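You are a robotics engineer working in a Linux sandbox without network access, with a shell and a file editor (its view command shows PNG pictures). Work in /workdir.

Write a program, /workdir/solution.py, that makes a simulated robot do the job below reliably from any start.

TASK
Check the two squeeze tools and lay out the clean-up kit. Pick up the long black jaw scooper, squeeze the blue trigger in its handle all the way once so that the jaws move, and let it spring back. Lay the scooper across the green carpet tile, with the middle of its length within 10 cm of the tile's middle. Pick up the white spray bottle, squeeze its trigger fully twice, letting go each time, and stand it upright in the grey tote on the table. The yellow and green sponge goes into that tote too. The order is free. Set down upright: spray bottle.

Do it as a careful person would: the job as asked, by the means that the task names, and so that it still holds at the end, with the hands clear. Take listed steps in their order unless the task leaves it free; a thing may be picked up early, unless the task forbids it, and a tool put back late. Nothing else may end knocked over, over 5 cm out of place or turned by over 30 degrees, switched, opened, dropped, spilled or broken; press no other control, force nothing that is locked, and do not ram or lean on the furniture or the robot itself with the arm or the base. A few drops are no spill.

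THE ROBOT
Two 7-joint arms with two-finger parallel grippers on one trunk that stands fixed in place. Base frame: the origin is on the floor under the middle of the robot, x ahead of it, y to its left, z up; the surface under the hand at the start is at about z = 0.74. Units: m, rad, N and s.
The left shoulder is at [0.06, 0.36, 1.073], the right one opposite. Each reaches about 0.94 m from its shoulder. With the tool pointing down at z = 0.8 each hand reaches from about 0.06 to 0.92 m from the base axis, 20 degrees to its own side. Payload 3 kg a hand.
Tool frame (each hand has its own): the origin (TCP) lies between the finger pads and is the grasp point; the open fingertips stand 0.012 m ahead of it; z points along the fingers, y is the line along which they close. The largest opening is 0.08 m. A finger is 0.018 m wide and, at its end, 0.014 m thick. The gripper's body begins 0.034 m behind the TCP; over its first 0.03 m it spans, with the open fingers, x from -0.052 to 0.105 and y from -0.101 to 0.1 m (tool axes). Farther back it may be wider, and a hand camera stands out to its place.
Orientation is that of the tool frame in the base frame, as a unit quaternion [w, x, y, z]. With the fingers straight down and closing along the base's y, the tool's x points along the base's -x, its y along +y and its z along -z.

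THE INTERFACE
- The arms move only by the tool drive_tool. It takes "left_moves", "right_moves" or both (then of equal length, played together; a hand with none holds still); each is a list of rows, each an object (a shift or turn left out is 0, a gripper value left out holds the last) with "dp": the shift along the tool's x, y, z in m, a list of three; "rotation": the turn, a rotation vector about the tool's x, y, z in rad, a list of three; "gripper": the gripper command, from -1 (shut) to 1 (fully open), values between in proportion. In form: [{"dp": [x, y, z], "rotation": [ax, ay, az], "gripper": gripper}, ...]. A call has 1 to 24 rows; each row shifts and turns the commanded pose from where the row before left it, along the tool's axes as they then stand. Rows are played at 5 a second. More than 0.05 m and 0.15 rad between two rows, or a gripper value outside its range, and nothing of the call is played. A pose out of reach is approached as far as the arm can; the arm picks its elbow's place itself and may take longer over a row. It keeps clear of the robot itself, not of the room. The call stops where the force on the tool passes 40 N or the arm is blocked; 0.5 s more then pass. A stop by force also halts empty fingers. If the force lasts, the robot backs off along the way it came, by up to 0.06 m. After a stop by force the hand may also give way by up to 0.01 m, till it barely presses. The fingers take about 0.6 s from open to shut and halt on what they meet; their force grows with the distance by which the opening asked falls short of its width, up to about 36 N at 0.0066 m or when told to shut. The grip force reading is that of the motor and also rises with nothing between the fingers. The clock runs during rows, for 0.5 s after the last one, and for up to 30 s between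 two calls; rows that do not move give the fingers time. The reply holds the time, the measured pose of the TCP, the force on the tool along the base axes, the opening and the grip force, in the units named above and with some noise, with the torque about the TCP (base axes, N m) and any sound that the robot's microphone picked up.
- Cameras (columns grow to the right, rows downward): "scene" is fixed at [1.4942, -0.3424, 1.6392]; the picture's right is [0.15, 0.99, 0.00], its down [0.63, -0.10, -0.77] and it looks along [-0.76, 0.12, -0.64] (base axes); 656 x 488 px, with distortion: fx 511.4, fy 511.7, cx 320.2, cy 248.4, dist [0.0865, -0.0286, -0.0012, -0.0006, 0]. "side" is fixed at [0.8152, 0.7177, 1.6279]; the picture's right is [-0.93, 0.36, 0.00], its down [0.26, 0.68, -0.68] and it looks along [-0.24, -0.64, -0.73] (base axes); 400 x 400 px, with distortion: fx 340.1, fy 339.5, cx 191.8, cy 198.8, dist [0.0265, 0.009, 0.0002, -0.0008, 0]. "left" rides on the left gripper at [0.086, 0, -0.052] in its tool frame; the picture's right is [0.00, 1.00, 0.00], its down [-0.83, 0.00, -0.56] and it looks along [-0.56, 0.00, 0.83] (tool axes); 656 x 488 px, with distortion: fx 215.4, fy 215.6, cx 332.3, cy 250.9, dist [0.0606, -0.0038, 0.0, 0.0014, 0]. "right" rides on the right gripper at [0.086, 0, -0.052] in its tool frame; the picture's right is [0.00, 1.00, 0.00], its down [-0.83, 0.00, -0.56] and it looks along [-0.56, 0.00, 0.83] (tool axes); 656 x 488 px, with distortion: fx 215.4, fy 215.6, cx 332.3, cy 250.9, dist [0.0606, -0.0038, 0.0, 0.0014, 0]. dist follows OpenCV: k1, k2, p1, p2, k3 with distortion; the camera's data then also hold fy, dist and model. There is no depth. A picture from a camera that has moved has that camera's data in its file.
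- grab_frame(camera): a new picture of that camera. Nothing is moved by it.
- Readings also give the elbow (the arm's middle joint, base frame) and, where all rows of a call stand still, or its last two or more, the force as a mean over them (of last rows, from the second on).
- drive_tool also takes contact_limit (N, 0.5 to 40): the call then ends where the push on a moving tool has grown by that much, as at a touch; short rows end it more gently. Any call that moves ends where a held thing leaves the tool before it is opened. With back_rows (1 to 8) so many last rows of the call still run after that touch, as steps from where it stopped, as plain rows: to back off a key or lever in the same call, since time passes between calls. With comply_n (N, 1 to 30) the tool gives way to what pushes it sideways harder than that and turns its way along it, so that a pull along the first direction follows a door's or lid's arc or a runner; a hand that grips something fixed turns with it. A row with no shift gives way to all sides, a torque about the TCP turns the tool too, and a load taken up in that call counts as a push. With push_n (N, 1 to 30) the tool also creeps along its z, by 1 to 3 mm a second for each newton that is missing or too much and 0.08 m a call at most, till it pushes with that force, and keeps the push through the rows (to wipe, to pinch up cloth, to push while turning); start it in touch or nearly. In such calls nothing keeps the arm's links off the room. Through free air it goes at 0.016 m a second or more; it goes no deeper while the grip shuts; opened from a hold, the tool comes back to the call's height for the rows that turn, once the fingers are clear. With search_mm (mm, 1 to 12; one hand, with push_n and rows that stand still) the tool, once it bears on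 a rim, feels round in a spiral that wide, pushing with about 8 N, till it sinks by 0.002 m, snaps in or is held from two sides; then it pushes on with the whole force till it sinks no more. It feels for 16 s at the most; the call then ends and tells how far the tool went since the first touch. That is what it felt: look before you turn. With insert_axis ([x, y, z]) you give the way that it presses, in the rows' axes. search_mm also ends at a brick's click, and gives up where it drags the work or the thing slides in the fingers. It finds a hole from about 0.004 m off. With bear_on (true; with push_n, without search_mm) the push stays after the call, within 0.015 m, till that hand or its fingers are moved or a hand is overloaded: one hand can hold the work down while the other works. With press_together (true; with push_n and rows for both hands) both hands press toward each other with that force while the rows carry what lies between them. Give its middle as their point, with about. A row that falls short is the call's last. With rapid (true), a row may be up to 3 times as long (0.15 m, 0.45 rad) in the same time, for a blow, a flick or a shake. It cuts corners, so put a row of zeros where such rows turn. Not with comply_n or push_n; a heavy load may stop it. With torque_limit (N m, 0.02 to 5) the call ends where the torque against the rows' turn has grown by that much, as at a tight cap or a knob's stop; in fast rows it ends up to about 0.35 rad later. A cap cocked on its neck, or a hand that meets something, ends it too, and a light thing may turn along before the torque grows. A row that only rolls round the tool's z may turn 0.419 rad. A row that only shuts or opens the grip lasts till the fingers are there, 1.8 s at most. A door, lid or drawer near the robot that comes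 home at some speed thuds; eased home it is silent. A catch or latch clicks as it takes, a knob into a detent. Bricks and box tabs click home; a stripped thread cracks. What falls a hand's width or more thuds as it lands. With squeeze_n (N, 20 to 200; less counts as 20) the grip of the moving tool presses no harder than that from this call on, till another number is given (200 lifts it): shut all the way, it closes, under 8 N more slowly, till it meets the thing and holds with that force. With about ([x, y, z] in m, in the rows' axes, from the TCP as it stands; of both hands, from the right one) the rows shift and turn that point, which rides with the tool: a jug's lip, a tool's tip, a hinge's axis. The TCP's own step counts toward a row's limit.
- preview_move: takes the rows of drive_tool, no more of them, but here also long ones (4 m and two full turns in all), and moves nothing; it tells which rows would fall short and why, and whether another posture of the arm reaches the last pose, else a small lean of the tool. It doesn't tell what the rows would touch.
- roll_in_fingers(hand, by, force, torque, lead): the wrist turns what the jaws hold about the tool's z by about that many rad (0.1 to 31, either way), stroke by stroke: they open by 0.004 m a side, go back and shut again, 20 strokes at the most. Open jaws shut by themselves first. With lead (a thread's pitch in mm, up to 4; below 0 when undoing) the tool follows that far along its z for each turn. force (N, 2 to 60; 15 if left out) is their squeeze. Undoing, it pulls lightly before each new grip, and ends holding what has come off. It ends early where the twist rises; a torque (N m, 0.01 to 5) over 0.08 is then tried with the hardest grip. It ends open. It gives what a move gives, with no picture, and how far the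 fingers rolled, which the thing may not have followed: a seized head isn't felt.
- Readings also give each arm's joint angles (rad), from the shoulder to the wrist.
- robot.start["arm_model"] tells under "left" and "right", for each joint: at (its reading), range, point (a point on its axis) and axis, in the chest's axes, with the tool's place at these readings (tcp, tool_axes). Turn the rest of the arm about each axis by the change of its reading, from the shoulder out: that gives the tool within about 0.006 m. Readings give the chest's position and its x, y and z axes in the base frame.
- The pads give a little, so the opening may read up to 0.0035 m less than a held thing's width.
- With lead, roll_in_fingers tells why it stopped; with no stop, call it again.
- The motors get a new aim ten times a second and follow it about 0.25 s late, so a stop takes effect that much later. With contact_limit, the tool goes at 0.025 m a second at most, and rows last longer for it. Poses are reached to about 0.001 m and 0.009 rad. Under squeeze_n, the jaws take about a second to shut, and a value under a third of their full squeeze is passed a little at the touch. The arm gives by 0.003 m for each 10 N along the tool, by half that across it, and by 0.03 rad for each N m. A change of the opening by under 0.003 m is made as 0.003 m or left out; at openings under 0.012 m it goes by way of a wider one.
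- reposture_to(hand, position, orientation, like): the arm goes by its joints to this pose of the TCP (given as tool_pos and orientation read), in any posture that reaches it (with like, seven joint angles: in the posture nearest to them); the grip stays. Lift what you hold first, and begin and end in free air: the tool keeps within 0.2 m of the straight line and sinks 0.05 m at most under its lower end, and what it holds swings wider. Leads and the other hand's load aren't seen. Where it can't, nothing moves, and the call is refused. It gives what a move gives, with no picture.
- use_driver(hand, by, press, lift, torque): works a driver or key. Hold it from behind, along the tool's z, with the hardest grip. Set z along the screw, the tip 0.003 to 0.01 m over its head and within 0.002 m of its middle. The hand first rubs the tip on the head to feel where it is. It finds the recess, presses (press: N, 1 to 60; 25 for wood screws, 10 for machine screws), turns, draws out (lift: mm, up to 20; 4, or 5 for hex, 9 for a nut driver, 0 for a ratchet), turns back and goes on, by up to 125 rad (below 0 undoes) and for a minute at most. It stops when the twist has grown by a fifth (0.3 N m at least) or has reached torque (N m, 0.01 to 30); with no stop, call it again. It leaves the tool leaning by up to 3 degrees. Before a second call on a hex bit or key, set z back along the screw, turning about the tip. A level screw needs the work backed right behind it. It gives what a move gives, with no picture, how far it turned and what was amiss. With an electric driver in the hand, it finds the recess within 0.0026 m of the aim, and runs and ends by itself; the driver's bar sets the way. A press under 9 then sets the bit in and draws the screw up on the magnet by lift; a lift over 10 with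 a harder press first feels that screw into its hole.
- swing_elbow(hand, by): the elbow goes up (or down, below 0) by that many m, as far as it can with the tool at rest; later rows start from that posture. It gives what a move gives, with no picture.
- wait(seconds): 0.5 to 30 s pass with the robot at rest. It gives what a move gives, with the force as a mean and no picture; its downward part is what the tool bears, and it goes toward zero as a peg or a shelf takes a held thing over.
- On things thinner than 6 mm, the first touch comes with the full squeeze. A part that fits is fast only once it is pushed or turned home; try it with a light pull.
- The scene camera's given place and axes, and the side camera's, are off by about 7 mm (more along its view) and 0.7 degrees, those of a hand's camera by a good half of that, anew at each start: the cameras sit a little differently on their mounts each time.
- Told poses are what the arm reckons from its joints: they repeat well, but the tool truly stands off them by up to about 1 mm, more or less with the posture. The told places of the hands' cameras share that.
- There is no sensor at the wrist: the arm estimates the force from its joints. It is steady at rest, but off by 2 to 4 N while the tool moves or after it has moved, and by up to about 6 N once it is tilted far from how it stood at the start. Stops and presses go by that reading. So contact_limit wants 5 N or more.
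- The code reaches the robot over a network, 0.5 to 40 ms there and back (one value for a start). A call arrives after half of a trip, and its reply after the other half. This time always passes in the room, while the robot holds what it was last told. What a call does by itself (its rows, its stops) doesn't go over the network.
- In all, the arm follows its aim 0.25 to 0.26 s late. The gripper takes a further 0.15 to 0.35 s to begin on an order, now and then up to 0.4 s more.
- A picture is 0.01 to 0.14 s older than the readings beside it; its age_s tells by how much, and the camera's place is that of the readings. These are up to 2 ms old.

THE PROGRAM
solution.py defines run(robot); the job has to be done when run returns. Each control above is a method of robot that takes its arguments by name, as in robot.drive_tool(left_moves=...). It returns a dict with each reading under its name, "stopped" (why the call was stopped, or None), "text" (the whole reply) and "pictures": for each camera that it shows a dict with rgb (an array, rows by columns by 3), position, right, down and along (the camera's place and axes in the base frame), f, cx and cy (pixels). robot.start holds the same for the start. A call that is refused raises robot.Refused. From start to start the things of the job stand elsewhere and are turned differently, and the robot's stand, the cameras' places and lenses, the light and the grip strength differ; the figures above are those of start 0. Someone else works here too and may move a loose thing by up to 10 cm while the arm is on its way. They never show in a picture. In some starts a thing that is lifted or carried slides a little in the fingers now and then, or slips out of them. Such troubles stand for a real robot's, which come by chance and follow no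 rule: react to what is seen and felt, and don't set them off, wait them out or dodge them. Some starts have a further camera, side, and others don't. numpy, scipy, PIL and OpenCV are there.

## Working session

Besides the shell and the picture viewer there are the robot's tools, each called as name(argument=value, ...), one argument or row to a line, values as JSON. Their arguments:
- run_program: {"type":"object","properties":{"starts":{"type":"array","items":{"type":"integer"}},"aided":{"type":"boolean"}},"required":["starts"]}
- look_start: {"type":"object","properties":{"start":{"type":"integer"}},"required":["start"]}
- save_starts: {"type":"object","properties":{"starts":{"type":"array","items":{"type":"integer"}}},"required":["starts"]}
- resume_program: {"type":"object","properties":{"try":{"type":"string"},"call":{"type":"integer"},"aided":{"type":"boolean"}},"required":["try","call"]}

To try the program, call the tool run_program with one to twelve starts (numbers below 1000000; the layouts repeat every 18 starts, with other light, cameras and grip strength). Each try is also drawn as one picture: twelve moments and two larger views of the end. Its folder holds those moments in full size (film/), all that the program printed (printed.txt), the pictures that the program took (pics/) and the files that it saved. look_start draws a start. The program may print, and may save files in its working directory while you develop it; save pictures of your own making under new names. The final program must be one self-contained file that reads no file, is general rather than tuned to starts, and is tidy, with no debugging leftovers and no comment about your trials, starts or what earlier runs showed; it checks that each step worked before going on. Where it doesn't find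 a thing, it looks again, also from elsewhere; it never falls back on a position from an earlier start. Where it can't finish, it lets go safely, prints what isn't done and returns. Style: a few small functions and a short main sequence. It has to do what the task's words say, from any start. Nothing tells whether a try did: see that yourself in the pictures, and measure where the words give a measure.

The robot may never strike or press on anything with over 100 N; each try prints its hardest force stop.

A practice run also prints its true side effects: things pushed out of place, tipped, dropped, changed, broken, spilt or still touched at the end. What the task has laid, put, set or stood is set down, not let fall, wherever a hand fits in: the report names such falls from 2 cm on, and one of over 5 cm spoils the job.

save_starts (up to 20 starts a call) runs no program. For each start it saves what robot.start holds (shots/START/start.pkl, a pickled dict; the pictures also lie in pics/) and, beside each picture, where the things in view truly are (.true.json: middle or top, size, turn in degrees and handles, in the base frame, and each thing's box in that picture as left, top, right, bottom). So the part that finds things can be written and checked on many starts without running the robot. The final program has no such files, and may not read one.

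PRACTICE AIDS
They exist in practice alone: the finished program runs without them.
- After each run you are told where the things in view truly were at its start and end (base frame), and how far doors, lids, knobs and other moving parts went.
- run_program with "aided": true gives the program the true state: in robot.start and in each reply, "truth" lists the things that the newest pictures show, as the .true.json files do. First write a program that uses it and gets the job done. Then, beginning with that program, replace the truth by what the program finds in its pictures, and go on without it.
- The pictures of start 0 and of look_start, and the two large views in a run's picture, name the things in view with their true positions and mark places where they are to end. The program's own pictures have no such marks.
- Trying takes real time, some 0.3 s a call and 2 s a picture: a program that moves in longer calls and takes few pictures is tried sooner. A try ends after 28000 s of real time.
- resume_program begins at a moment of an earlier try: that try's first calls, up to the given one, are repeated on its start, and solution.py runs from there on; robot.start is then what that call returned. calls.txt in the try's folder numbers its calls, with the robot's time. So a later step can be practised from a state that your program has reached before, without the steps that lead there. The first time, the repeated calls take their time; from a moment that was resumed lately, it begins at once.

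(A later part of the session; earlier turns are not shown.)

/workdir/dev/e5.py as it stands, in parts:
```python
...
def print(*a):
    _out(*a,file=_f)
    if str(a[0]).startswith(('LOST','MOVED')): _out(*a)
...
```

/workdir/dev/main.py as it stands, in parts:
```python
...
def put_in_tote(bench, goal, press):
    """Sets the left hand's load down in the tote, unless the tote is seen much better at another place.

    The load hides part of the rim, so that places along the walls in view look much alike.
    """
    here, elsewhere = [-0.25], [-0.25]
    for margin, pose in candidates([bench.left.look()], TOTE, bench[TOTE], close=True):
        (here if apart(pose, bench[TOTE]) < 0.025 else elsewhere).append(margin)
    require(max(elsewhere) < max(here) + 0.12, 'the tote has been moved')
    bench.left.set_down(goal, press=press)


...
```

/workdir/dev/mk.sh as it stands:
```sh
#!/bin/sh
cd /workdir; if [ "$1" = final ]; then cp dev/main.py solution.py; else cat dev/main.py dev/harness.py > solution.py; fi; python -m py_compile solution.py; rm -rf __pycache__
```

```bash
cd /workdir && sed -i "s/max(here) + 0.12, 'the tote has been moved'/max(here) + 0.1, 'the tote has been moved'/" dev/main.py && cp dev/main.py dev/main_v5.py && dev/mk.sh final && diff dev/main_v4.py solution.py; python -m pyflakes solution.py 2>/dev/null
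```

```text
327,328c327,328
< def find(views, thing, before=None, close=False):
<     """The likeliest pose of a thing on the table, or close to where it was, and its likeness beyond the needed."""
---
> def candidates(views, thing, before, close):
>     """Yields poses of a thing on the table, or close to where it was, each after its likeness beyond the needed."""
330d329
<     results = []
334,335c333,337
<             results.append((likeness - needed + 0.06 * close + 0.04 * (guess is before), pose))
<     return max(results, key=lambda result: result[0])
---
>             yield likeness - needed + 0.06 * close + 0.04 * (guess is before), pose
> 
> 
> def find(views, thing, before=None, close=False):
>     return max(candidates(views, thing, before, close), key=lambda candidate: candidate[0])
619,621c621,628
<     """Sets the left hand's load down in the tote, unless the tote is seen to have been moved."""
<     margin, tote = find([bench.left.look()], TOTE, bench[TOTE], close=True)
<     require(margin < 0 or apart(tote, bench[TOTE]) < 0.025, 'the tote has been moved')
---
>     """Sets the left hand's load down in the tote, unless the tote is seen much better at another place.
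> 
>     The load hides part of the rim, so that places along the walls in view look much alike.
>     """
>     here, elsewhere = [-0.25], [-0.25]
>     for margin, pose in candidates([bench.left.look()], TOTE, bench[TOTE], close=True):
>         (here if apart(pose, bench[TOTE]) < 0.025 else elsewhere).append(margin)
>     require(max(elsewhere) < max(here) + 0.1, 'the tote has been moved')
```

run_program(
  starts=[62,63,64,65,66,67,68,69,70,71,72,73],
)

```text
start 62: the program ran to its end; ended at 305 s after 151 calls; force stops 0; side effects: none; picture: runs/025_start62/film.png
truly, at the start (base frame, m): sponge middle [0.474, 0.357, 0.756]; grey tote middle [0.735, 0.189, 0.83], turned 80.0 degrees; jaw scooper middle [0.685, -0.343, 0.782], turned 2.0 degrees; scooper trigger middle [0.686, -0.364, 0.784], slid to -0.0 (shut 0.0, open 0.034); carpet tile middle [0.454, -0.341, 0.742], turned 85.0 degrees; spray bottle middle [0.444, 0.173, 0.875], turned -81.0 degrees; spray bottle trigger middle [0.438, 0.21, 0.965], turned to -0.0 degrees (shut 0.0, open 20.0); rack box top [0.735, 0.189, 0.744], turned 80.0 degrees
truly, at the end (base frame, m): sponge middle [0.775, 0.18, 0.76]; grey tote middle [0.735, 0.189, 0.83], turned 80.0 degrees; jaw scooper middle [0.447, -0.301, 0.782], turned 0.0 degrees; scooper trigger middle [0.447, -0.322, 0.784], slid to -0.0 (shut 0.0, open 0.034); carpet tile middle [0.454, -0.341, 0.742], turned 85.0 degrees; spray bottle middle [0.676, 0.108, 0.879], turned 170.0 degrees; spray bottle trigger middle [0.712, 0.101, 0.969], turned to -0.0 degrees (shut 0.0, open 20.0); rack box top [0.735, 0.189, 0.744], turned 80.0 degrees; front scooper jaw middle [0.447, -0.649, 0.864], turned to -0.0 degrees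 (shut 0.0, open 42.0); bottle cap middle [0.628, 0.78, 0.955], turned -82.0 degrees; back scooper jaw middle [0.447, -0.658, 0.772], turned to -0.0 degrees (shut 0.0, open 42.0); crumpled paper towel middle [0.458, 0.724, 0.787], its own corners [[0.404, 0.783, 0.741], [0.434, 0.658, 0.74], [0.551, 0.69, 0.766], [0.507, 0.793, 0.759]], 29% lying open
truly, parts that move: scooper trigger slides from 0 (shut) to 34 (open) mm: -0 at the start, -0 to 33.1 on the way, -0 at the end; spray bottle trigger turns from 0 (shut) to 20 (open) degrees: -0 at the start, -0 to 20 on the way, -0 at the end; front scooper jaw turns from 0 (shut) to 42 (open) degrees: -0 at the start, -0 to 40.9 on the way, -0 at the end; back scooper jaw turns from 0 (shut) to 42 (open) degrees: -0 at the start, -0 to 40.9 on the way, -0 at the end
The job is done.

start 63: the program ran to its end; ended at 265 s after 134 calls; force stops 0; side effects: none; picture: runs/025_start63/film.png
truly, at the start (base frame, m): sponge middle [0.424, 0.308, 0.756]; grey tote middle [0.717, 0.088, 0.83], turned 21.0 degrees; jaw scooper middle [0.635, -0.443, 0.782], turned 2.0 degrees; scooper trigger middle [0.636, -0.464, 0.784], slid to -0.0 (shut 0.0, open 0.034); carpet tile middle [0.47, -0.45, 0.742], turned -90.0 degrees; spray bottle middle [0.404, -0.149, 0.875], turned -43.0 degrees; spray bottle trigger middle [0.377, -0.124, 0.965], turned to -0.0 degrees (shut 0.0, open 20.0); rack box top [0.717, 0.088, 0.744], turned 21.0 degrees
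truly, at the end (base frame, m): sponge middle [0.742, 0.09, 0.76]; grey tote middle [0.717, 0.088, 0.83], turned 21.0 degrees; jaw scooper middle [0.467, -0.407, 0.782], turned 0.0 degrees; scooper trigger middle [0.468, -0.428, 0.784], slid to -0.0 (shut 0.0, open 0.034); carpet tile middle [0.47, -0.45, 0.742], turned -90.0 degrees; spray bottle middle [0.652, 0.019, 0.879], turned -69.0 degrees; spray bottle trigger middle [0.639, 0.053, 0.969], turned to -0.0 degrees (shut 0.0, open 20.0); rack box top [0.717, 0.088, 0.744], turned 21.0 degrees; bottle cap middle [0.578, 0.68, 0.955], turned -82.0 degrees; front scooper jaw middle [0.468, -0.755, 0.864], turned to -0.0 degrees (shut 0.0, open 42.0); crumpled paper towel middle [0.408, 0.624, 0.787], its own corners [[0.354, 0.683, 0.741], [0.384, 0.558, 0.74], [0.501, 0.59, 0.766], [0.457, 0.693, 0.759]], 29% lying open; drink bottle middle [0.578, 0.68, 0.85], turned -82.0 degrees
truly, parts that move: scooper trigger slides from 0 (shut) to 34 (open) mm: -0 at the start, -0 to 34 on the way, -0 at the end; spray bottle trigger turns from 0 (shut) to 20 (open) degrees: -0 at the start, -0 to 20 on the way, -0 at the end; kitchen scale tare button slides from 0 (shut) to 2 (open) mm: -0 at the start, -0 to -0 on the way, -0 at the end; front scooper jaw turns from 0 (shut) to 42 (open) degrees: -0 at the start, -0 to 42 on the way, -0 at the end; back scooper jaw turns from 0 (shut) to 42 (open) degrees: -0 at the start, -0 to 42 on the way, -0 at the end
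The job is done.

start 64: the program ran to its end; ended at 308 s after 152 calls; force stops 0; side effects: none; picture: runs/025_start64/film.png
truly, at the start (base frame, m): sponge middle [0.462, 0.34, 0.756]; grey tote middle [0.755, 0.123, 0.83], turned -18.0 degrees; jaw scooper middle [0.635, -0.393, 0.782], turned 2.0 degrees; scooper trigger middle [0.636, -0.414, 0.784], slid to -0.0 (shut 0.0, open 0.034); carpet tile middle [0.47, -0.4, 0.742], turned -90.0 degrees; spray bottle middle [0.443, 0.111, 0.875], turned 21.0 degrees; spray bottle trigger middle [0.409, 0.098, 0.965], turned to -0.0 degrees (shut 0.0, open 20.0); rack box top [0.755, 0.123, 0.744], turned -18.0 degrees
truly, at the end (base frame, m): sponge middle [0.754, 0.084, 0.76]; grey tote middle [0.755, 0.123, 0.83], turned -18.0 degrees; jaw scooper middle [0.466, -0.36, 0.782], turned 0.0 degrees; scooper trigger middle [0.467, -0.38, 0.784], slid to -0.0 (shut 0.0, open 0.034); carpet tile middle [0.47, -0.4, 0.742], turned -90.0 degrees; spray bottle middle [0.656, 0.106, 0.879], turned -107.0 degrees; spray bottle trigger middle [0.667, 0.141, 0.969], turned to -0.0 degrees (shut 0.0, open 20.0); rack box top [0.755, 0.123, 0.744], turned -18.0 degrees; bottle cap middle [0.578, 0.73, 0.955], turned -82.0 degrees; front scooper jaw middle [0.467, -0.707, 0.864], turned to -0.0 degrees (shut 0.0, open 42.0); crumpled paper towel middle [0.408, 0.674, 0.787], its own corners [[0.354, 0.733, 0.741], [0.384, 0.608, 0.74], [0.501, 0.64, 0.766], [0.457, 0.743, 0.759]], 29% lying open; drink bottle middle [0.578, 0.73, 0.85], turned -82.0 degrees
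truly, parts that move: scooper trigger slides from 0 (shut) to 34 (open) mm: -0 at the start, -0 to 34 on the way, -0 at the end; spray bottle trigger turns from 0 (shut) to 20 (open) degrees: -0 at the start, -0 to 20 on the way, -0 at the end; front scooper jaw turns from 0 (shut) to 42 (open) degrees: -0 at the start, -0 to 42 on the way, -0 at the end; kitchen scale tare button slides from 0 (shut) to 2 (open) mm: -0 at the start, -0 to -0 on the way, -0 at the end; back scooper jaw turns from 0 (shut) to 42 (open) degrees: -0 at the start, -0 to 42 on the way, -0 at the end
The job is done.

start 65: the program ran to its end; ended at 266 s after 133 calls; force stops 0; side effects: none; picture: runs/025_start65/film.png
truly, at the start (base frame, m): sponge middle [0.5, 0.236, 0.756]; grey tote middle [0.818, 0.139, 0.83], turned 178.0 degrees; jaw scooper middle [0.685, -0.443, 0.782], turned 2.0 degrees; scooper trigger middle [0.686, -0.464, 0.784], slid to -0.0 (shut 0.0, open 0.034); carpet tile middle [0.441, -0.32, 0.742], turned -87.0 degrees; spray bottle middle [0.382, -0.018, 0.875], turned 46.0 degrees; spray bottle trigger middle [0.357, -0.044, 0.965], turned to -0.0 degrees (shut 0.0, open 20.0); rack box top [0.818, 0.139, 0.744], turned 178.0 degrees
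truly, at the end (base frame, m): sponge middle [0.809, 0.117, 0.76]; grey tote middle [0.818, 0.139, 0.83], turned 178.0 degrees; jaw scooper middle [0.441, -0.278, 0.782], turned 0.0 degrees; scooper trigger middle [0.442, -0.299, 0.784], slid to -0.0 (shut 0.0, open 0.034); carpet tile middle [0.441, -0.32, 0.742], turned -87.0 degrees; spray bottle middle [0.756, 0.223, 0.879], turned 178.0 degrees; spray bottle trigger middle [0.792, 0.222, 0.969], turned to -0.0 degrees (shut 0.0, open 20.0); rack box top [0.818, 0.139, 0.744], turned 178.0 degrees; bottle cap middle [0.628, 0.68, 0.955], turned -82.0 degrees; front scooper jaw middle [0.441, -0.625, 0.864], turned to -0.0 degrees (shut 0.0, open 42.0); crumpled paper towel middle [0.458, 0.623, 0.787], its own corners [[0.404, 0.683, 0.741], [0.434, 0.558, 0.74], [0.551, 0.59, 0.766], [0.507, 0.693, 0.759]], 29% lying open; back scooper jaw middle [0.441, -0.635, 0.772], turned to -0.0 degrees (shut 0.0, open 42.0); drink bottle middle [0.628, 0.68, 0.85], turned -82.0 degrees
truly, parts that move: scooper trigger slides from 0 (shut) to 34 (open) mm: -0 at the start, -0 to 34 on the way, -0 at the end; spray bottle trigger turns from 0 (shut) to 20 (open) degrees: -0 at the start, -0 to 20 on the way, -0 at the end; kitchen scale tare button slides from 0 (shut) to 2 (open) mm: -0 at the start, -0 to -0 on the way, -0 at the end; front scooper jaw turns from 0 (shut) to 42 (open) degrees: -0 at the start, -0 to 42 on the way, -0 at the end; back scooper jaw turns from 0 (shut) to 42 (open) degrees: -0 at the start, -0 to 42 on the way, -0 at the end
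The job is done.

start 66: the program ran to its end; ended at 254 s after 134 calls; force stops 0; side effects: none; picture: runs/025_start66/film.png
truly, at the start (base frame, m): sponge middle [0.512, 0.462, 0.756]; grey tote middle [0.703, 0.151, 0.83], turned 176.0 degrees; jaw scooper middle [0.685, -0.393, 0.782], turned 2.0 degrees; scooper trigger middle [0.686, -0.414, 0.784], slid to -0.0 (shut 0.0, open 0.034); carpet tile middle [0.52, -0.4, 0.742], turned -90.0 degrees; spray bottle middle [0.46, -0.107, 0.875], turned 125.0 degrees; spray bottle trigger middle [0.481, -0.137, 0.965], turned to -0.0 degrees (shut 0.0, open 20.0); rack box top [0.703, 0.151, 0.744], turned 176.0 degrees
truly, at the end (base frame, m): sponge middle [0.71, 0.108, 0.76]; grey tote middle [0.703, 0.151, 0.83], turned 176.0 degrees; jaw scooper middle [0.517, -0.366, 0.782], turned 0.0 degrees; scooper trigger middle [0.518, -0.386, 0.784], slid to -0.0 (shut 0.0, open 0.034); carpet tile middle [0.52, -0.4, 0.742], turned -90.0 degrees; spray bottle middle [0.644, 0.22, 0.879], turned 176.0 degrees; spray bottle trigger middle [0.681, 0.217, 0.969], turned to -0.0 degrees (shut 0.0, open 20.0); rack box top [0.703, 0.151, 0.744], turned 176.0 degrees; bottle cap middle [0.628, 0.73, 0.955], turned -82.0 degrees; front scooper jaw middle [0.518, -0.713, 0.864], turned to -0.0 degrees (shut 0.0, open 42.0); crumpled paper towel middle [0.458, 0.674, 0.787], its own corners [[0.404, 0.733, 0.741], [0.434, 0.608, 0.74], [0.551, 0.64, 0.766], [0.507, 0.743, 0.759]], 29% lying open
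truly, parts that move: scooper trigger slides from 0 (shut) to 34 (open) mm: -0 at the start, -0 to 34 on the way, -0 at the end; spray bottle trigger turns from 0 (shut) to 20 (open) degrees: -0 at the start, -0 to 20 on the way, -0 at the end; kitchen scale tare button slides from 0 (shut) to 2 (open) mm: -0 at the start, -0 to -0 on the way, -0 at the end; front scooper jaw turns from 0 (shut) to 42 (open) degrees: -0 at the start, -0 to 42 on the way, -0 at the end; back scooper jaw turns from 0 (shut) to 42 (open) degrees: -0 at the start, -0 to 42 on the way, -0 at the end
The job is done.

start 67: the program ran to its end; ended at 289 s after 147 calls; force stops 0; side effects: none; picture: runs/025_start67/film.png
truly, at the start (base frame, m): sponge middle [0.521, 0.371, 0.756]; grey tote middle [0.666, 0.126, 0.83], turned -176.0 degrees; jaw scooper middle [0.585, -0.393, 0.782], turned 2.0 degrees; scooper trigger middle [0.586, -0.414, 0.784], slid to -0.0 (shut 0.0, open 0.034); carpet tile middle [0.42, -0.4, 0.742], turned -90.0 degrees; spray bottle middle [0.298, 0.093, 0.875], turned 129.0 degrees; spray bottle trigger middle [0.32, 0.064, 0.965], turned to -0.0 degrees (shut 0.0, open 20.0); rack box top [0.666, 0.126, 0.744], turned -176.0 degrees
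truly, at the end (base frame, m): sponge middle [0.686, 0.109, 0.76]; grey tote middle [0.666, 0.126, 0.83], turned -176.0 degrees; jaw scooper middle [0.411, -0.36, 0.782], turned 5.0 degrees; scooper trigger middle [0.413, -0.381, 0.784], slid to -0.0 (shut 0.0, open 0.034); carpet tile middle [0.42, -0.4, 0.742], turned -90.0 degrees; spray bottle middle [0.578, 0.067, 0.879], turned 94.0 degrees; spray bottle trigger middle [0.581, 0.03, 0.969], turned to -0.0 degrees (shut 0.0, open 20.0); rack box top [0.666, 0.126, 0.744], turned -176.0 degrees; bottle cap middle [0.528, 0.73, 0.955], turned -82.0 degrees; front scooper jaw middle [0.444, -0.706, 0.864], turned to -0.0 degrees (shut 0.0, open 42.0); drink bottle middle [0.528, 0.73, 0.85], turned -82.0 degrees; crumpled paper towel middle [0.358, 0.674, 0.787], its own corners [[0.304, 0.733, 0.741], [0.334, 0.608, 0.74], [0.451, 0.64, 0.766], [0.407, 0.743, 0.759]], 29% lying open
truly, parts that move: scooper trigger slides from 0 (shut) to 34 (open) mm: -0 at the start, -0 to 34 on the way, -0 at the end; spray bottle trigger turns from 0 (shut) to 20 (open) degrees: -0 at the start, -0 to 20 on the way, -0 at the end; front scooper jaw turns from 0 (shut) to 42 (open) degrees: -0 at the start, -0 to 42 on the way, -0 at the end; kitchen scale tare button slides from 0 (shut) to 2 (open) mm: -0 at the start, -0 to -0 on the way, -0 at the end; back scooper jaw turns from 0 (shut) to 42 (open) degrees: -0 at the start, -0 to 42 on the way, -0 at the end
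The job is done.

start 68: the program ran to its end; ended at 303 s after 152 calls; force stops 0; side effects: none; picture: runs/025_start68/film.png
truly, at the start (base frame, m): sponge middle [0.478, 0.429, 0.756]; grey tote middle [0.82, 0.118, 0.83], turned 168.0 degrees; jaw scooper middle [0.635, -0.393, 0.782], turned 2.0 degrees; scooper trigger middle [0.636, -0.414, 0.784], slid to -0.0 (shut 0.0, open 0.034); carpet tile middle [0.47, -0.4, 0.742], turned -90.0 degrees; spray bottle middle [0.443, 0.231, 0.875], turned -43.0 degrees; spray bottle trigger middle [0.416, 0.256, 0.965], turned to -0.0 degrees (shut 0.0, open 20.0); rack box top [0.82, 0.118, 0.744], turned 168.0 degrees
truly, at the end (base frame, m): sponge middle [0.78, 0.126, 0.76]; grey tote middle [0.82, 0.118, 0.83], turned 168.0 degrees; jaw scooper middle [0.469, -0.359, 0.782], turned 0.0 degrees; scooper trigger middle [0.47, -0.379, 0.784], slid to -0.0 (shut 0.0, open 0.034); carpet tile middle [0.47, -0.4, 0.742], turned -90.0 degrees; spray bottle middle [0.74, 0.053, 0.879], turned 168.0 degrees; spray bottle trigger middle [0.776, 0.046, 0.969], turned to -0.0 degrees (shut 0.0, open 20.0); rack box top [0.82, 0.118, 0.744], turned 168.0 degrees; bottle cap middle [0.578, 0.73, 0.955], turned -82.0 degrees; front scooper jaw middle [0.472, -0.706, 0.864], turned to -0.0 degrees (shut 0.0, open 42.0); crumpled paper towel middle [0.408, 0.674, 0.787], its own corners [[0.354, 0.733, 0.741], [0.384, 0.608, 0.74], [0.501, 0.64, 0.766], [0.457, 0.743, 0.759]], 29% lying open; drink bottle middle [0.578, 0.73, 0.85], turned -82.0 degrees
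truly, parts that move: scooper trigger slides from 0 (shut) to 34 (open) mm: -0 at the start, -0 to 34 on the way, -0 at the end; spray bottle trigger turns from 0 (shut) to 20 (open) degrees: -0 at the start, -0 to 20 on the way, -0 at the end; front scooper jaw turns from 0 (shut) to 42 (open) degrees: -0 at the start, -0 to 42 on the way, -0 at the end; kitchen scale tare button slides from 0 (shut) to 2 (open) mm: -0 at the start, -0 to -0 on the way, -0 at the end; back scooper jaw turns from 0 (shut) to 42 (open) degrees: -0 at the start, -0 to 42 on the way, -0 at the end
The job is done.

start 69: the program ran to its end; ended at 416 s after 209 calls; force stops 0; side effects: none; picture: runs/025_start69/film.png
truly, at the start (base frame, m): sponge middle [0.444, 0.324, 0.756]; grey tote middle [0.73, 0.17, 0.83], turned -90.0 degrees; jaw scooper middle [0.635, -0.393, 0.782], turned 2.0 degrees; scooper trigger middle [0.636, -0.414, 0.784], slid to -0.0 (shut 0.0, open 0.034); carpet tile middle [0.47, -0.4, 0.742], turned -90.0 degrees; spray bottle middle [0.508, 0.181, 0.875], turned 81.0 degrees; spray bottle trigger middle [0.502, 0.145, 0.965], turned to -0.0 degrees (shut 0.0, open 20.0); rack box top [0.73, 0.17, 0.744], turned -90.0 degrees
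truly, at the end (base frame, m): sponge middle [0.772, 0.188, 0.76]; grey tote middle [0.73, 0.17, 0.83], turned -90.0 degrees; jaw scooper middle [0.41, -0.323, 0.782], turned 0.0 degrees; scooper trigger middle [0.411, -0.344, 0.784], slid to -0.0 (shut 0.0, open 0.034); carpet tile middle [0.413, -0.362, 0.742], turned -91.0 degrees; spray bottle middle [0.681, 0.081, 0.879], turned 180.0 degrees; spray bottle trigger middle [0.718, 0.081, 0.969], turned to -0.0 degrees (shut 0.0, open 20.0); rack box top [0.73, 0.17, 0.744], turned -90.0 degrees; bottle cap middle [0.578, 0.73, 0.955], turned -82.0 degrees; front scooper jaw middle [0.411, -0.671, 0.864], turned to -0.0 degrees (shut 0.0, open 42.0); crumpled paper towel middle [0.408, 0.674, 0.787], its own corners [[0.354, 0.733, 0.741], [0.384, 0.608, 0.74], [0.501, 0.64, 0.766], [0.457, 0.743, 0.759]], 29% lying open; drink bottle middle [0.578, 0.73, 0.85], turned -82.0 degrees; back scooper jaw middle [0.411, -0.68, 0.772], turned to -0.0 degrees (shut 0.0, open 42.0)
truly, parts that move: scooper trigger slides from 0 (shut) to 34 (open) mm: -0 at the start, -0 to 34 on the way, -0 at the end; spray bottle trigger turns from 0 (shut) to 20 (open) degrees: -0 at the start, -0 to 20 on the way, -0 at the end; front scooper jaw turns from 0 (shut) to 42 (open) degrees: -0 at the start, -0 to 42 on the way, -0 at the end; kitchen scale tare button slides from 0 (shut) to 2 (open) mm: -0 at the start, -0 to -0 on the way, -0 at the end; back scooper jaw turns from 0 (shut) to 42 (open) degrees: -0 at the start, -0 to 42 on the way, -0 at the end
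Trouble: stopped in row 4 (left hand): the held thing left the tool; the commanded pose is now the measured one
The job is done.

start 70: the program ran to its end; ended at 306 s after 151 calls; force stops 0; side effects: none; picture: runs/025_start70/film.png
truly, at the start (base frame, m): sponge middle [0.445, 0.03, 0.756]; grey tote middle [0.743, 0.104, 0.83], turned 176.0 degrees; jaw scooper middle [0.635, -0.393, 0.782], turned 2.0 degrees; scooper trigger middle [0.636, -0.414, 0.784], slid to -0.0 (shut 0.0, open 0.034); carpet tile middle [0.389, -0.467, 0.742], turned -89.0 degrees; spray bottle middle [0.402, 0.145, 0.875], turned 16.0 degrees; spray bottle trigger middle [0.366, 0.135, 0.965], turned to -0.0 degrees (shut 0.0, open 20.0); rack box top [0.743, 0.104, 0.744], turned 176.0 degrees
truly, at the end (base frame, m): sponge middle [0.762, 0.094, 0.76]; grey tote middle [0.743, 0.104, 0.83], turned 176.0 degrees; jaw scooper middle [0.382, -0.423, 0.782], turned 6.0 degrees; scooper trigger middle [0.384, -0.444, 0.784], slid to -0.0 (shut 0.0, open 0.034); carpet tile middle [0.389, -0.467, 0.742], turned -89.0 degrees; spray bottle middle [0.649, 0.064, 0.879], turned -94.0 degrees; spray bottle trigger middle [0.652, 0.101, 0.969], turned to -0.0 degrees (shut 0.0, open 20.0); rack box top [0.743, 0.104, 0.744], turned 176.0 degrees; bottle cap middle [0.578, 0.73, 0.955], turned -82.0 degrees; front scooper jaw middle [0.417, -0.769, 0.864], turned to -0.0 degrees (shut 0.0, open 42.0); crumpled paper towel middle [0.408, 0.674, 0.787], its own corners [[0.354, 0.733, 0.741], [0.384, 0.608, 0.74], [0.501, 0.64, 0.766], [0.457, 0.743, 0.759]], 29% lying open; drink bottle middle [0.578, 0.73, 0.85], turned -82.0 degrees
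truly, parts that move: scooper trigger slides from 0 (shut) to 34 (open) mm: -0 at the start, -0 to 34 on the way, -0 at the end; spray bottle trigger turns from 0 (shut) to 20 (open) degrees: -0 at the start, -0 to 20 on the way, -0 at the end; front scooper jaw turns from 0 (shut) to 42 (open) degrees: -0 at the start, -0 to 42 on the way, -0 at the end; back scooper jaw turns from 0 (shut) to 42 (open) degrees: -0 at the start, -0 to 42 on the way, -0 at the end
The job is done.

start 71: the program ran to its end; ended at 269 s after 133 calls; force stops 0; side effects: none; picture: runs/025_start71/film.png
truly, at the start (base frame, m): sponge middle [0.417, 0.229, 0.756]; grey tote middle [0.703, 0.135, 0.83], turned 90.0 degrees; jaw scooper middle [0.685, -0.443, 0.782], turned 2.0 degrees; scooper trigger middle [0.686, -0.464, 0.784], slid to -0.0 (shut 0.0, open 0.034); carpet tile middle [0.52, -0.45, 0.742], turned -90.0 degrees; spray bottle middle [0.417, -0.006, 0.875], turned 113.0 degrees; spray bottle trigger middle [0.431, -0.04, 0.965], turned to -0.0 degrees (shut 0.0, open 20.0); rack box top [0.703, 0.135, 0.744], turned 90.0 degrees
truly, at the end (base frame, m): sponge middle [0.742, 0.155, 0.76]; grey tote middle [0.703, 0.135, 0.83], turned 90.0 degrees; jaw scooper middle [0.515, -0.407, 0.782], turned 0.0 degrees; scooper trigger middle [0.516, -0.428, 0.784], slid to -0.0 (shut 0.0, open 0.034); carpet tile middle [0.52, -0.45, 0.742], turned -90.0 degrees; spray bottle middle [0.658, 0.046, 0.879], turned -180.0 degrees; spray bottle trigger middle [0.695, 0.046, 0.969], turned to -0.0 degrees (shut 0.0, open 20.0); rack box top [0.703, 0.135, 0.744], turned 90.0 degrees; bottle cap middle [0.628, 0.68, 0.955], turned -82.0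 degrees; front scooper jaw middle [0.516, -0.754, 0.864], turned to -0.0 degrees (shut 0.0, open 42.0); crumpled paper towel middle [0.458, 0.624, 0.787], its own corners [[0.404, 0.683, 0.741], [0.434, 0.558, 0.74], [0.551, 0.59, 0.766], [0.507, 0.693, 0.759]], 29% lying open; drink bottle middle [0.628, 0.68, 0.85], turned -82.0 degrees
truly, parts that move: scooper trigger slides from 0 (shut) to 34 (open) mm: -0 at the start, -0 to 34 on the way, -0 at the end; spray bottle trigger turns from 0 (shut) to 20 (open) degrees: -0 at the start, -0 to 20 on the way, -0 at the end; front scooper jaw turns from 0 (shut) to 42 (open) degrees: -0 at the start, -0 to 42 on the way, -0 at the end; back scooper jaw turns from 0 (shut) to 42 (open) degrees: -0 at the start, -0 to 42 on the way, -0 at the end
The job is done.

start 72: the program ran to its end; ended at 305 s after 151 calls; force stops 0; side effects: none; picture: runs/025_start72/film.png
truly, at the start (base frame, m): sponge middle [0.563, 0.385, 0.756]; grey tote middle [0.815, 0.101, 0.83], turned -174.0 degrees; jaw scooper middle [0.685, -0.443, 0.782], turned 2.0 degrees; scooper trigger middle [0.686, -0.464, 0.784], slid to -0.0 (shut 0.0, open 0.034); carpet tile middle [0.457, -0.558, 0.742], turned -94.0 degrees; spray bottle middle [0.493, 0.131, 0.875], turned 14.0 degrees; spray bottle trigger middle [0.457, 0.123, 0.965], turned to -0.0 degrees (shut 0.0, open 20.0); rack box top [0.815, 0.101, 0.744], turned -174.0 degrees
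truly, at the end (base frame, m): sponge middle [0.781, 0.098, 0.76]; grey tote middle [0.815, 0.101, 0.83], turned -174.0 degrees; jaw scooper middle [0.448, -0.494, 0.782], turned 29.0 degrees; scooper trigger middle [0.459, -0.511, 0.784], slid to -0.0 (shut 0.0, open 0.034); carpet tile middle [0.457, -0.558, 0.742], turned -94.0 degrees; spray bottle middle [0.746, 0.174, 0.879], turned -174.0 degrees; spray bottle trigger middle [0.782, 0.178, 0.969], turned to -0.0 degrees (shut 0.0, open 20.0); rack box top [0.815, 0.101, 0.744], turned -174.0 degrees; bottle cap middle [0.628, 0.68, 0.955], turned -82.0 degrees; crumpled paper towel middle [0.458, 0.624, 0.787], its own corners [[0.404, 0.683, 0.741], [0.434, 0.558, 0.74], [0.551, 0.59, 0.766], [0.507, 0.693, 0.759]], 29% lying open; drink bottle middle [0.628, 0.68, 0.85], turned -82.0 degrees
truly, parts that move: scooper trigger slides from 0 (shut) to 34 (open) mm: -0 at the start, -0 to 34 on the way, -0 at the end; spray bottle trigger turns from 0 (shut) to 20 (open) degrees: -0 at the start, -0 to 20 on the way, -0 at the end; kitchen scale tare button slides from 0 (shut) to 2 (open) mm: -0 at the start, -0 to -0 on the way, -0 at the end; front scooper jaw turns from 0 (shut) to 42 (open) degrees: -0 at the start, -0 to 42 on the way, -0 at the end; back scooper jaw turns from 0 (shut) to 42 (open) degrees: -0 at the start, -0 to 42 on the way, -0 at the end
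The job is done.

start 73: the program ran to its end; ended at 329 s after 171 calls; force stops 0; side effects: none; picture: runs/025_start73/film.png
truly, at the start (base frame, m): sponge middle [0.329, 0.117, 0.756]; grey tote middle [0.749, 0.112, 0.83], turned 168.0 degrees; jaw scooper middle [0.585, -0.393, 0.782], turned 2.0 degrees; scooper trigger middle [0.586, -0.414, 0.784], slid to -0.0 (shut 0.0, open 0.034); carpet tile middle [0.42, -0.4, 0.742], turned -90.0 degrees; spray bottle middle [0.464, -0.033, 0.875], turned -97.0 degrees; spray bottle trigger middle [0.469, 0.004, 0.965], turned to -0.0 degrees (shut 0.0, open 20.0); rack box top [0.749, 0.112, 0.744], turned 168.0 degrees
truly, at the end (base frame, m): sponge middle [0.75, 0.07, 0.76]; grey tote middle [0.749, 0.112, 0.83], turned 168.0 degrees; jaw scooper middle [0.387, -0.422, 0.782], turned 6.0 degrees; scooper trigger middle [0.389, -0.442, 0.784], slid to -0.0 (shut 0.0, open 0.034); carpet tile middle [0.365, -0.457, 0.742], turned -90.0 degrees; spray bottle middle [0.7, 0.192, 0.879], turned 168.0 degrees; spray bottle trigger middle [0.735, 0.184, 0.969], turned to -0.0 degrees (shut 0.0, open 20.0); rack box top [0.749, 0.112, 0.744], turned 168.0 degrees; bottle cap middle [0.528, 0.73, 0.955], turned -82.0 degrees; front scooper jaw middle [0.422, -0.767, 0.864], turned to -0.0 degrees (shut 0.0, open 42.0); drink bottle middle [0.528, 0.73, 0.85], turned -82.0 degrees; crumpled paper towel middle [0.358, 0.674, 0.787], its own corners [[0.304, 0.733, 0.741], [0.334, 0.608, 0.74], [0.451, 0.64, 0.766], [0.407, 0.743, 0.759]], 29% lying open
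truly, parts that move: scooper trigger slides from 0 (shut) to 34 (open) mm: -0 at the start, -0 to 34 on the way, -0 at the end; spray bottle trigger turns from 0 (shut) to 20 (open) degrees: -0 at the start, -0 to 20 on the way, -0 at the end; front scooper jaw turns from 0 (shut) to 42 (open) degrees: -0 at the start, -0 to 42 on the way, -0 at the end; kitchen scale tare button slides from 0 (shut) to 2 (open) mm: -0 at the start, -0 to -0 on the way, -0 at the end; back scooper jaw turns from 0 (shut) to 42 (open) degrees: -0 at the start, -0 to 42 on the way, -0 at the end
The job is done.
```

View /workdir/runs/025_start69/film.png

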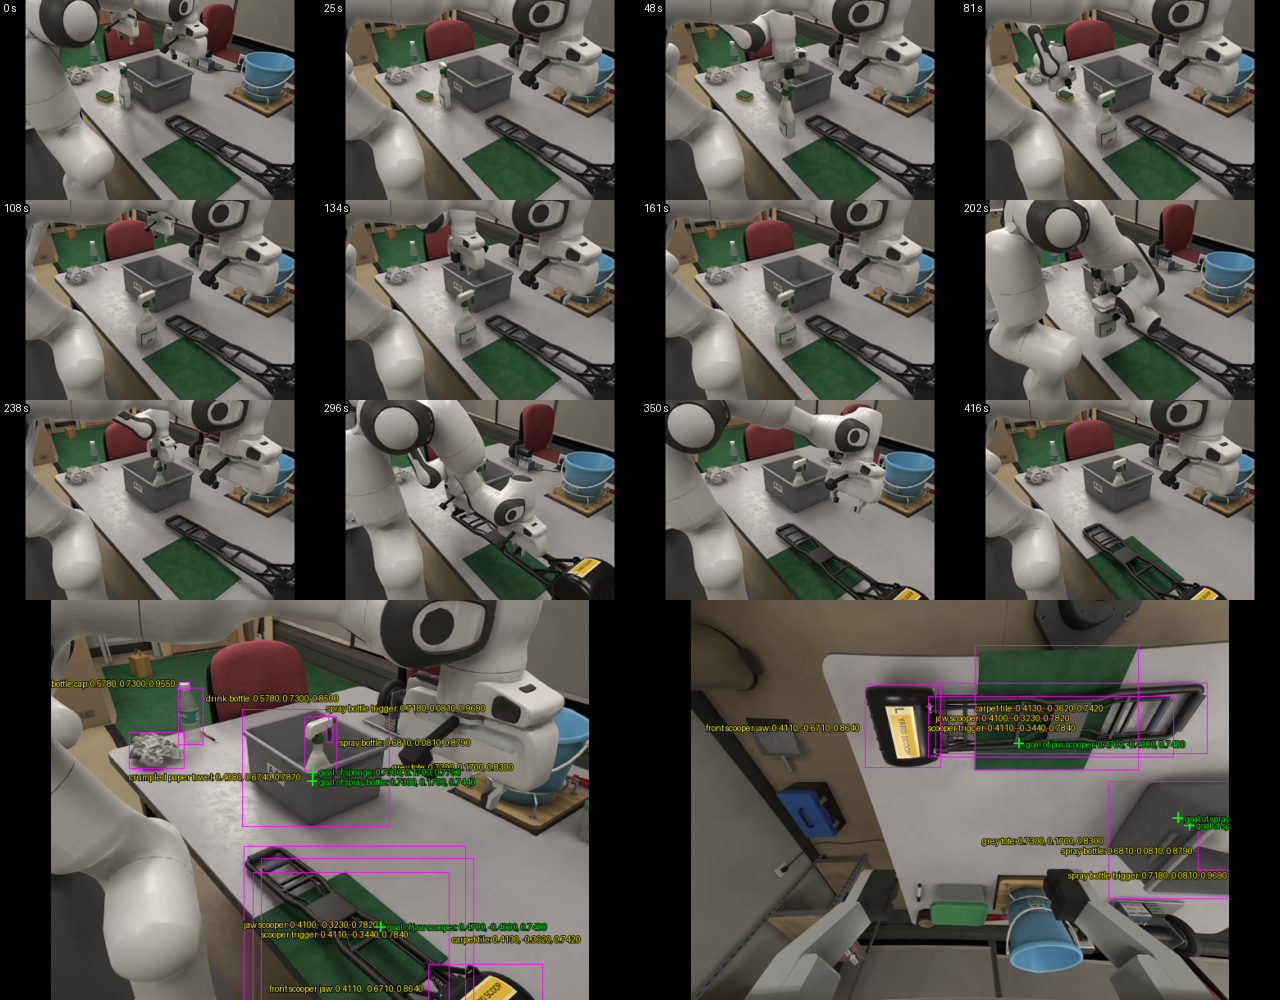

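View /workdir/runs/025_start72/film.png

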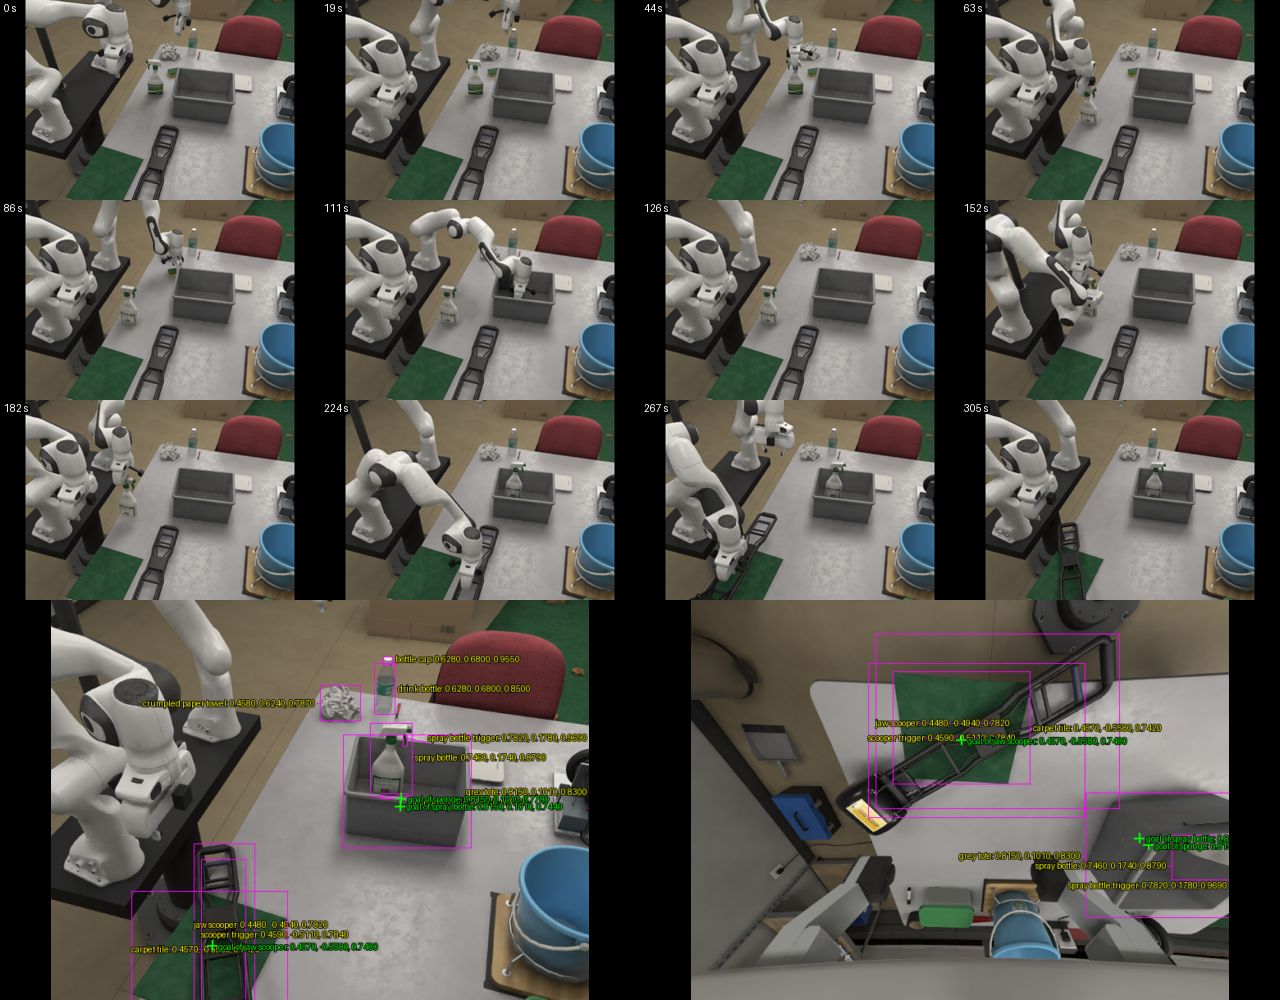

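```bash
cd /workdir && ls runs/025_start69/pics | grep png | tr '\n' ' '; sed -n 34,75p runs/025_start69/calls.txt | tr '\n' ';'; python - <<'E'
import cv2,glob,numpy as np,re
fs=sorted(f for f in glob.glob('runs/025_start69/pics/*_left.png'))
fs=[f for f in fs if 40<=int(f.split('/')[-1][:3])<=100]
print(fs)
ims=[cv2.putText(cv2.resize(cv2.imread(f),(437,325)),f.split('/')[-1],(5,18),0,.6,(0,255,255),2) for f in fs[:6]]
while len(ims)<6: ims.append(np.zeros_like(ims[0]))
cv2.imwrite('out/s69.png',np.vstack([np.hstack(ims[:3]),np.hstack(ims[3:])]))
E
```

```text
000_left.png 000_right.png 000_scene.png 000_side.png 005_right.png 007_right.png 010_right.png 014_left.png 016_left.png 018_left.png 023_left.png 045_left.png 053_left.png 062_left.png 068_left.png 082_right.png 084_right.png 086_right.png 090_left.png 092_left.png 094_left.png 100_left.png 111_right.png 121_right.png 131_right.png 137_left.png 145_left.png 150_right.png 160_left.png 162_left.png 181_left.png 196_right.png 198_right.png 200_right.png 203_left.png 205_left.png 207_left.png 212_right.png 220_left.png 234_right.png 236_right.png 238_right.png 241_left.png 244_left.png 246_left.png 34 70.2 s drive_tool;35 70.2 s grab_frame;36 81.3 s drive_tool;37 83.2 s drive_tool;38 85.3 s drive_tool;39 87.8 s drive_tool;40 90.5 s drive_tool;41 90.5 s grab_frame;42 102.1 s drive_tool;43 103.9 s drive_tool;44 106.1 s drive_tool;45 108.2 s drive_tool;46 109.4 s drive_tool;47 110.1 s drive_tool;48 110.2 s grab_frame;49 114.4 s drive_tool;50 120.6 s drive_tool;51 121.5 s drive_tool;52 121.5 s grab_frame;53 125.4 s drive_tool;54 127.3 s drive_tool;55 129.8 s drive_tool;56 130.9 s drive_tool;57 133.1 s drive_tool;58 134.4 s drive_tool;59 135.1 s drive_tool;60 137.5 s drive_tool;61 142.6 s drive_tool;62 144.9 s drive_tool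;63 144.9 s grab_frame;64 146.7 s drive_tool;65 146.7 s grab_frame;66 149.8 s drive_tool;67 149.9 s grab_frame;68 151.8 s drive_tool;69 154.5 s drive_tool;70 154.6 s grab_frame;71 156.4 s drive_tool;72 156.5 s grab_frame;73 159.2 s drive_tool;74 159.2 s grab_frame;75 160.5 s drive_tool;['runs/025_start69/pics/045_left.png', 'runs/025_start69/pics/053_left.png', 'runs/025_start69/pics/062_left.png', 'runs/025_start69/pics/068_left.png', 'runs/025_start69/pics/090_left.png', 'runs/025_start69/pics/092_left.png', 'runs/025_start69/pics/094_left.png', 'runs/025_start69/pics/100_left.png']
```

View /workdir/out/s69.png

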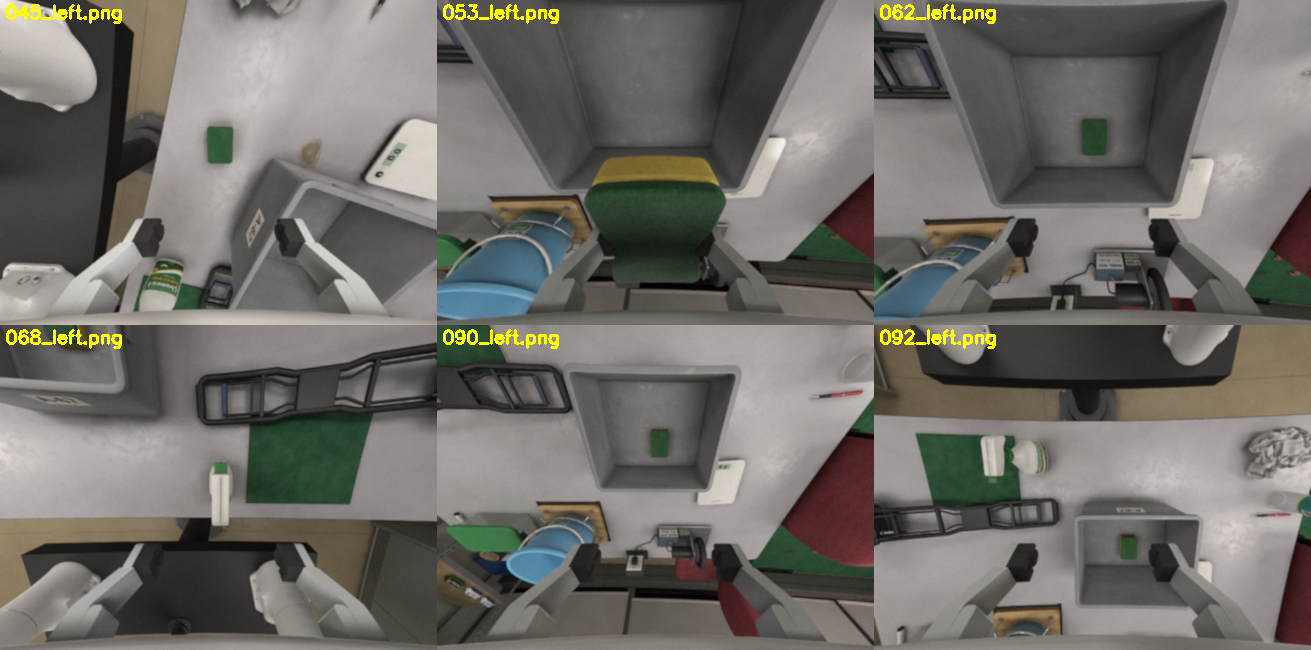

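```bash
cd /workdir && cmp solution.py runs/025_start73/solution.py && echo "same file as tried" && grep -nE "open\(|pickle|truth|import (os|sys|json)|start ?[0-9]|debug|TODO|imwrite" solution.py; grep -n "print(" solution.py; cat runs/025_start*/printed.txt | sort | uniq -c
```

```text
same file as tried
962:            print(f'Trouble: {trouble}')
965:    print('NOT DONE: ' + '; '.join(undone) if undone else 'The job is done.')
     12 The job is done.
      1 Trouble: stopped in row 4 (left hand): the held thing left the tool; the commanded pose is now the measured one
```

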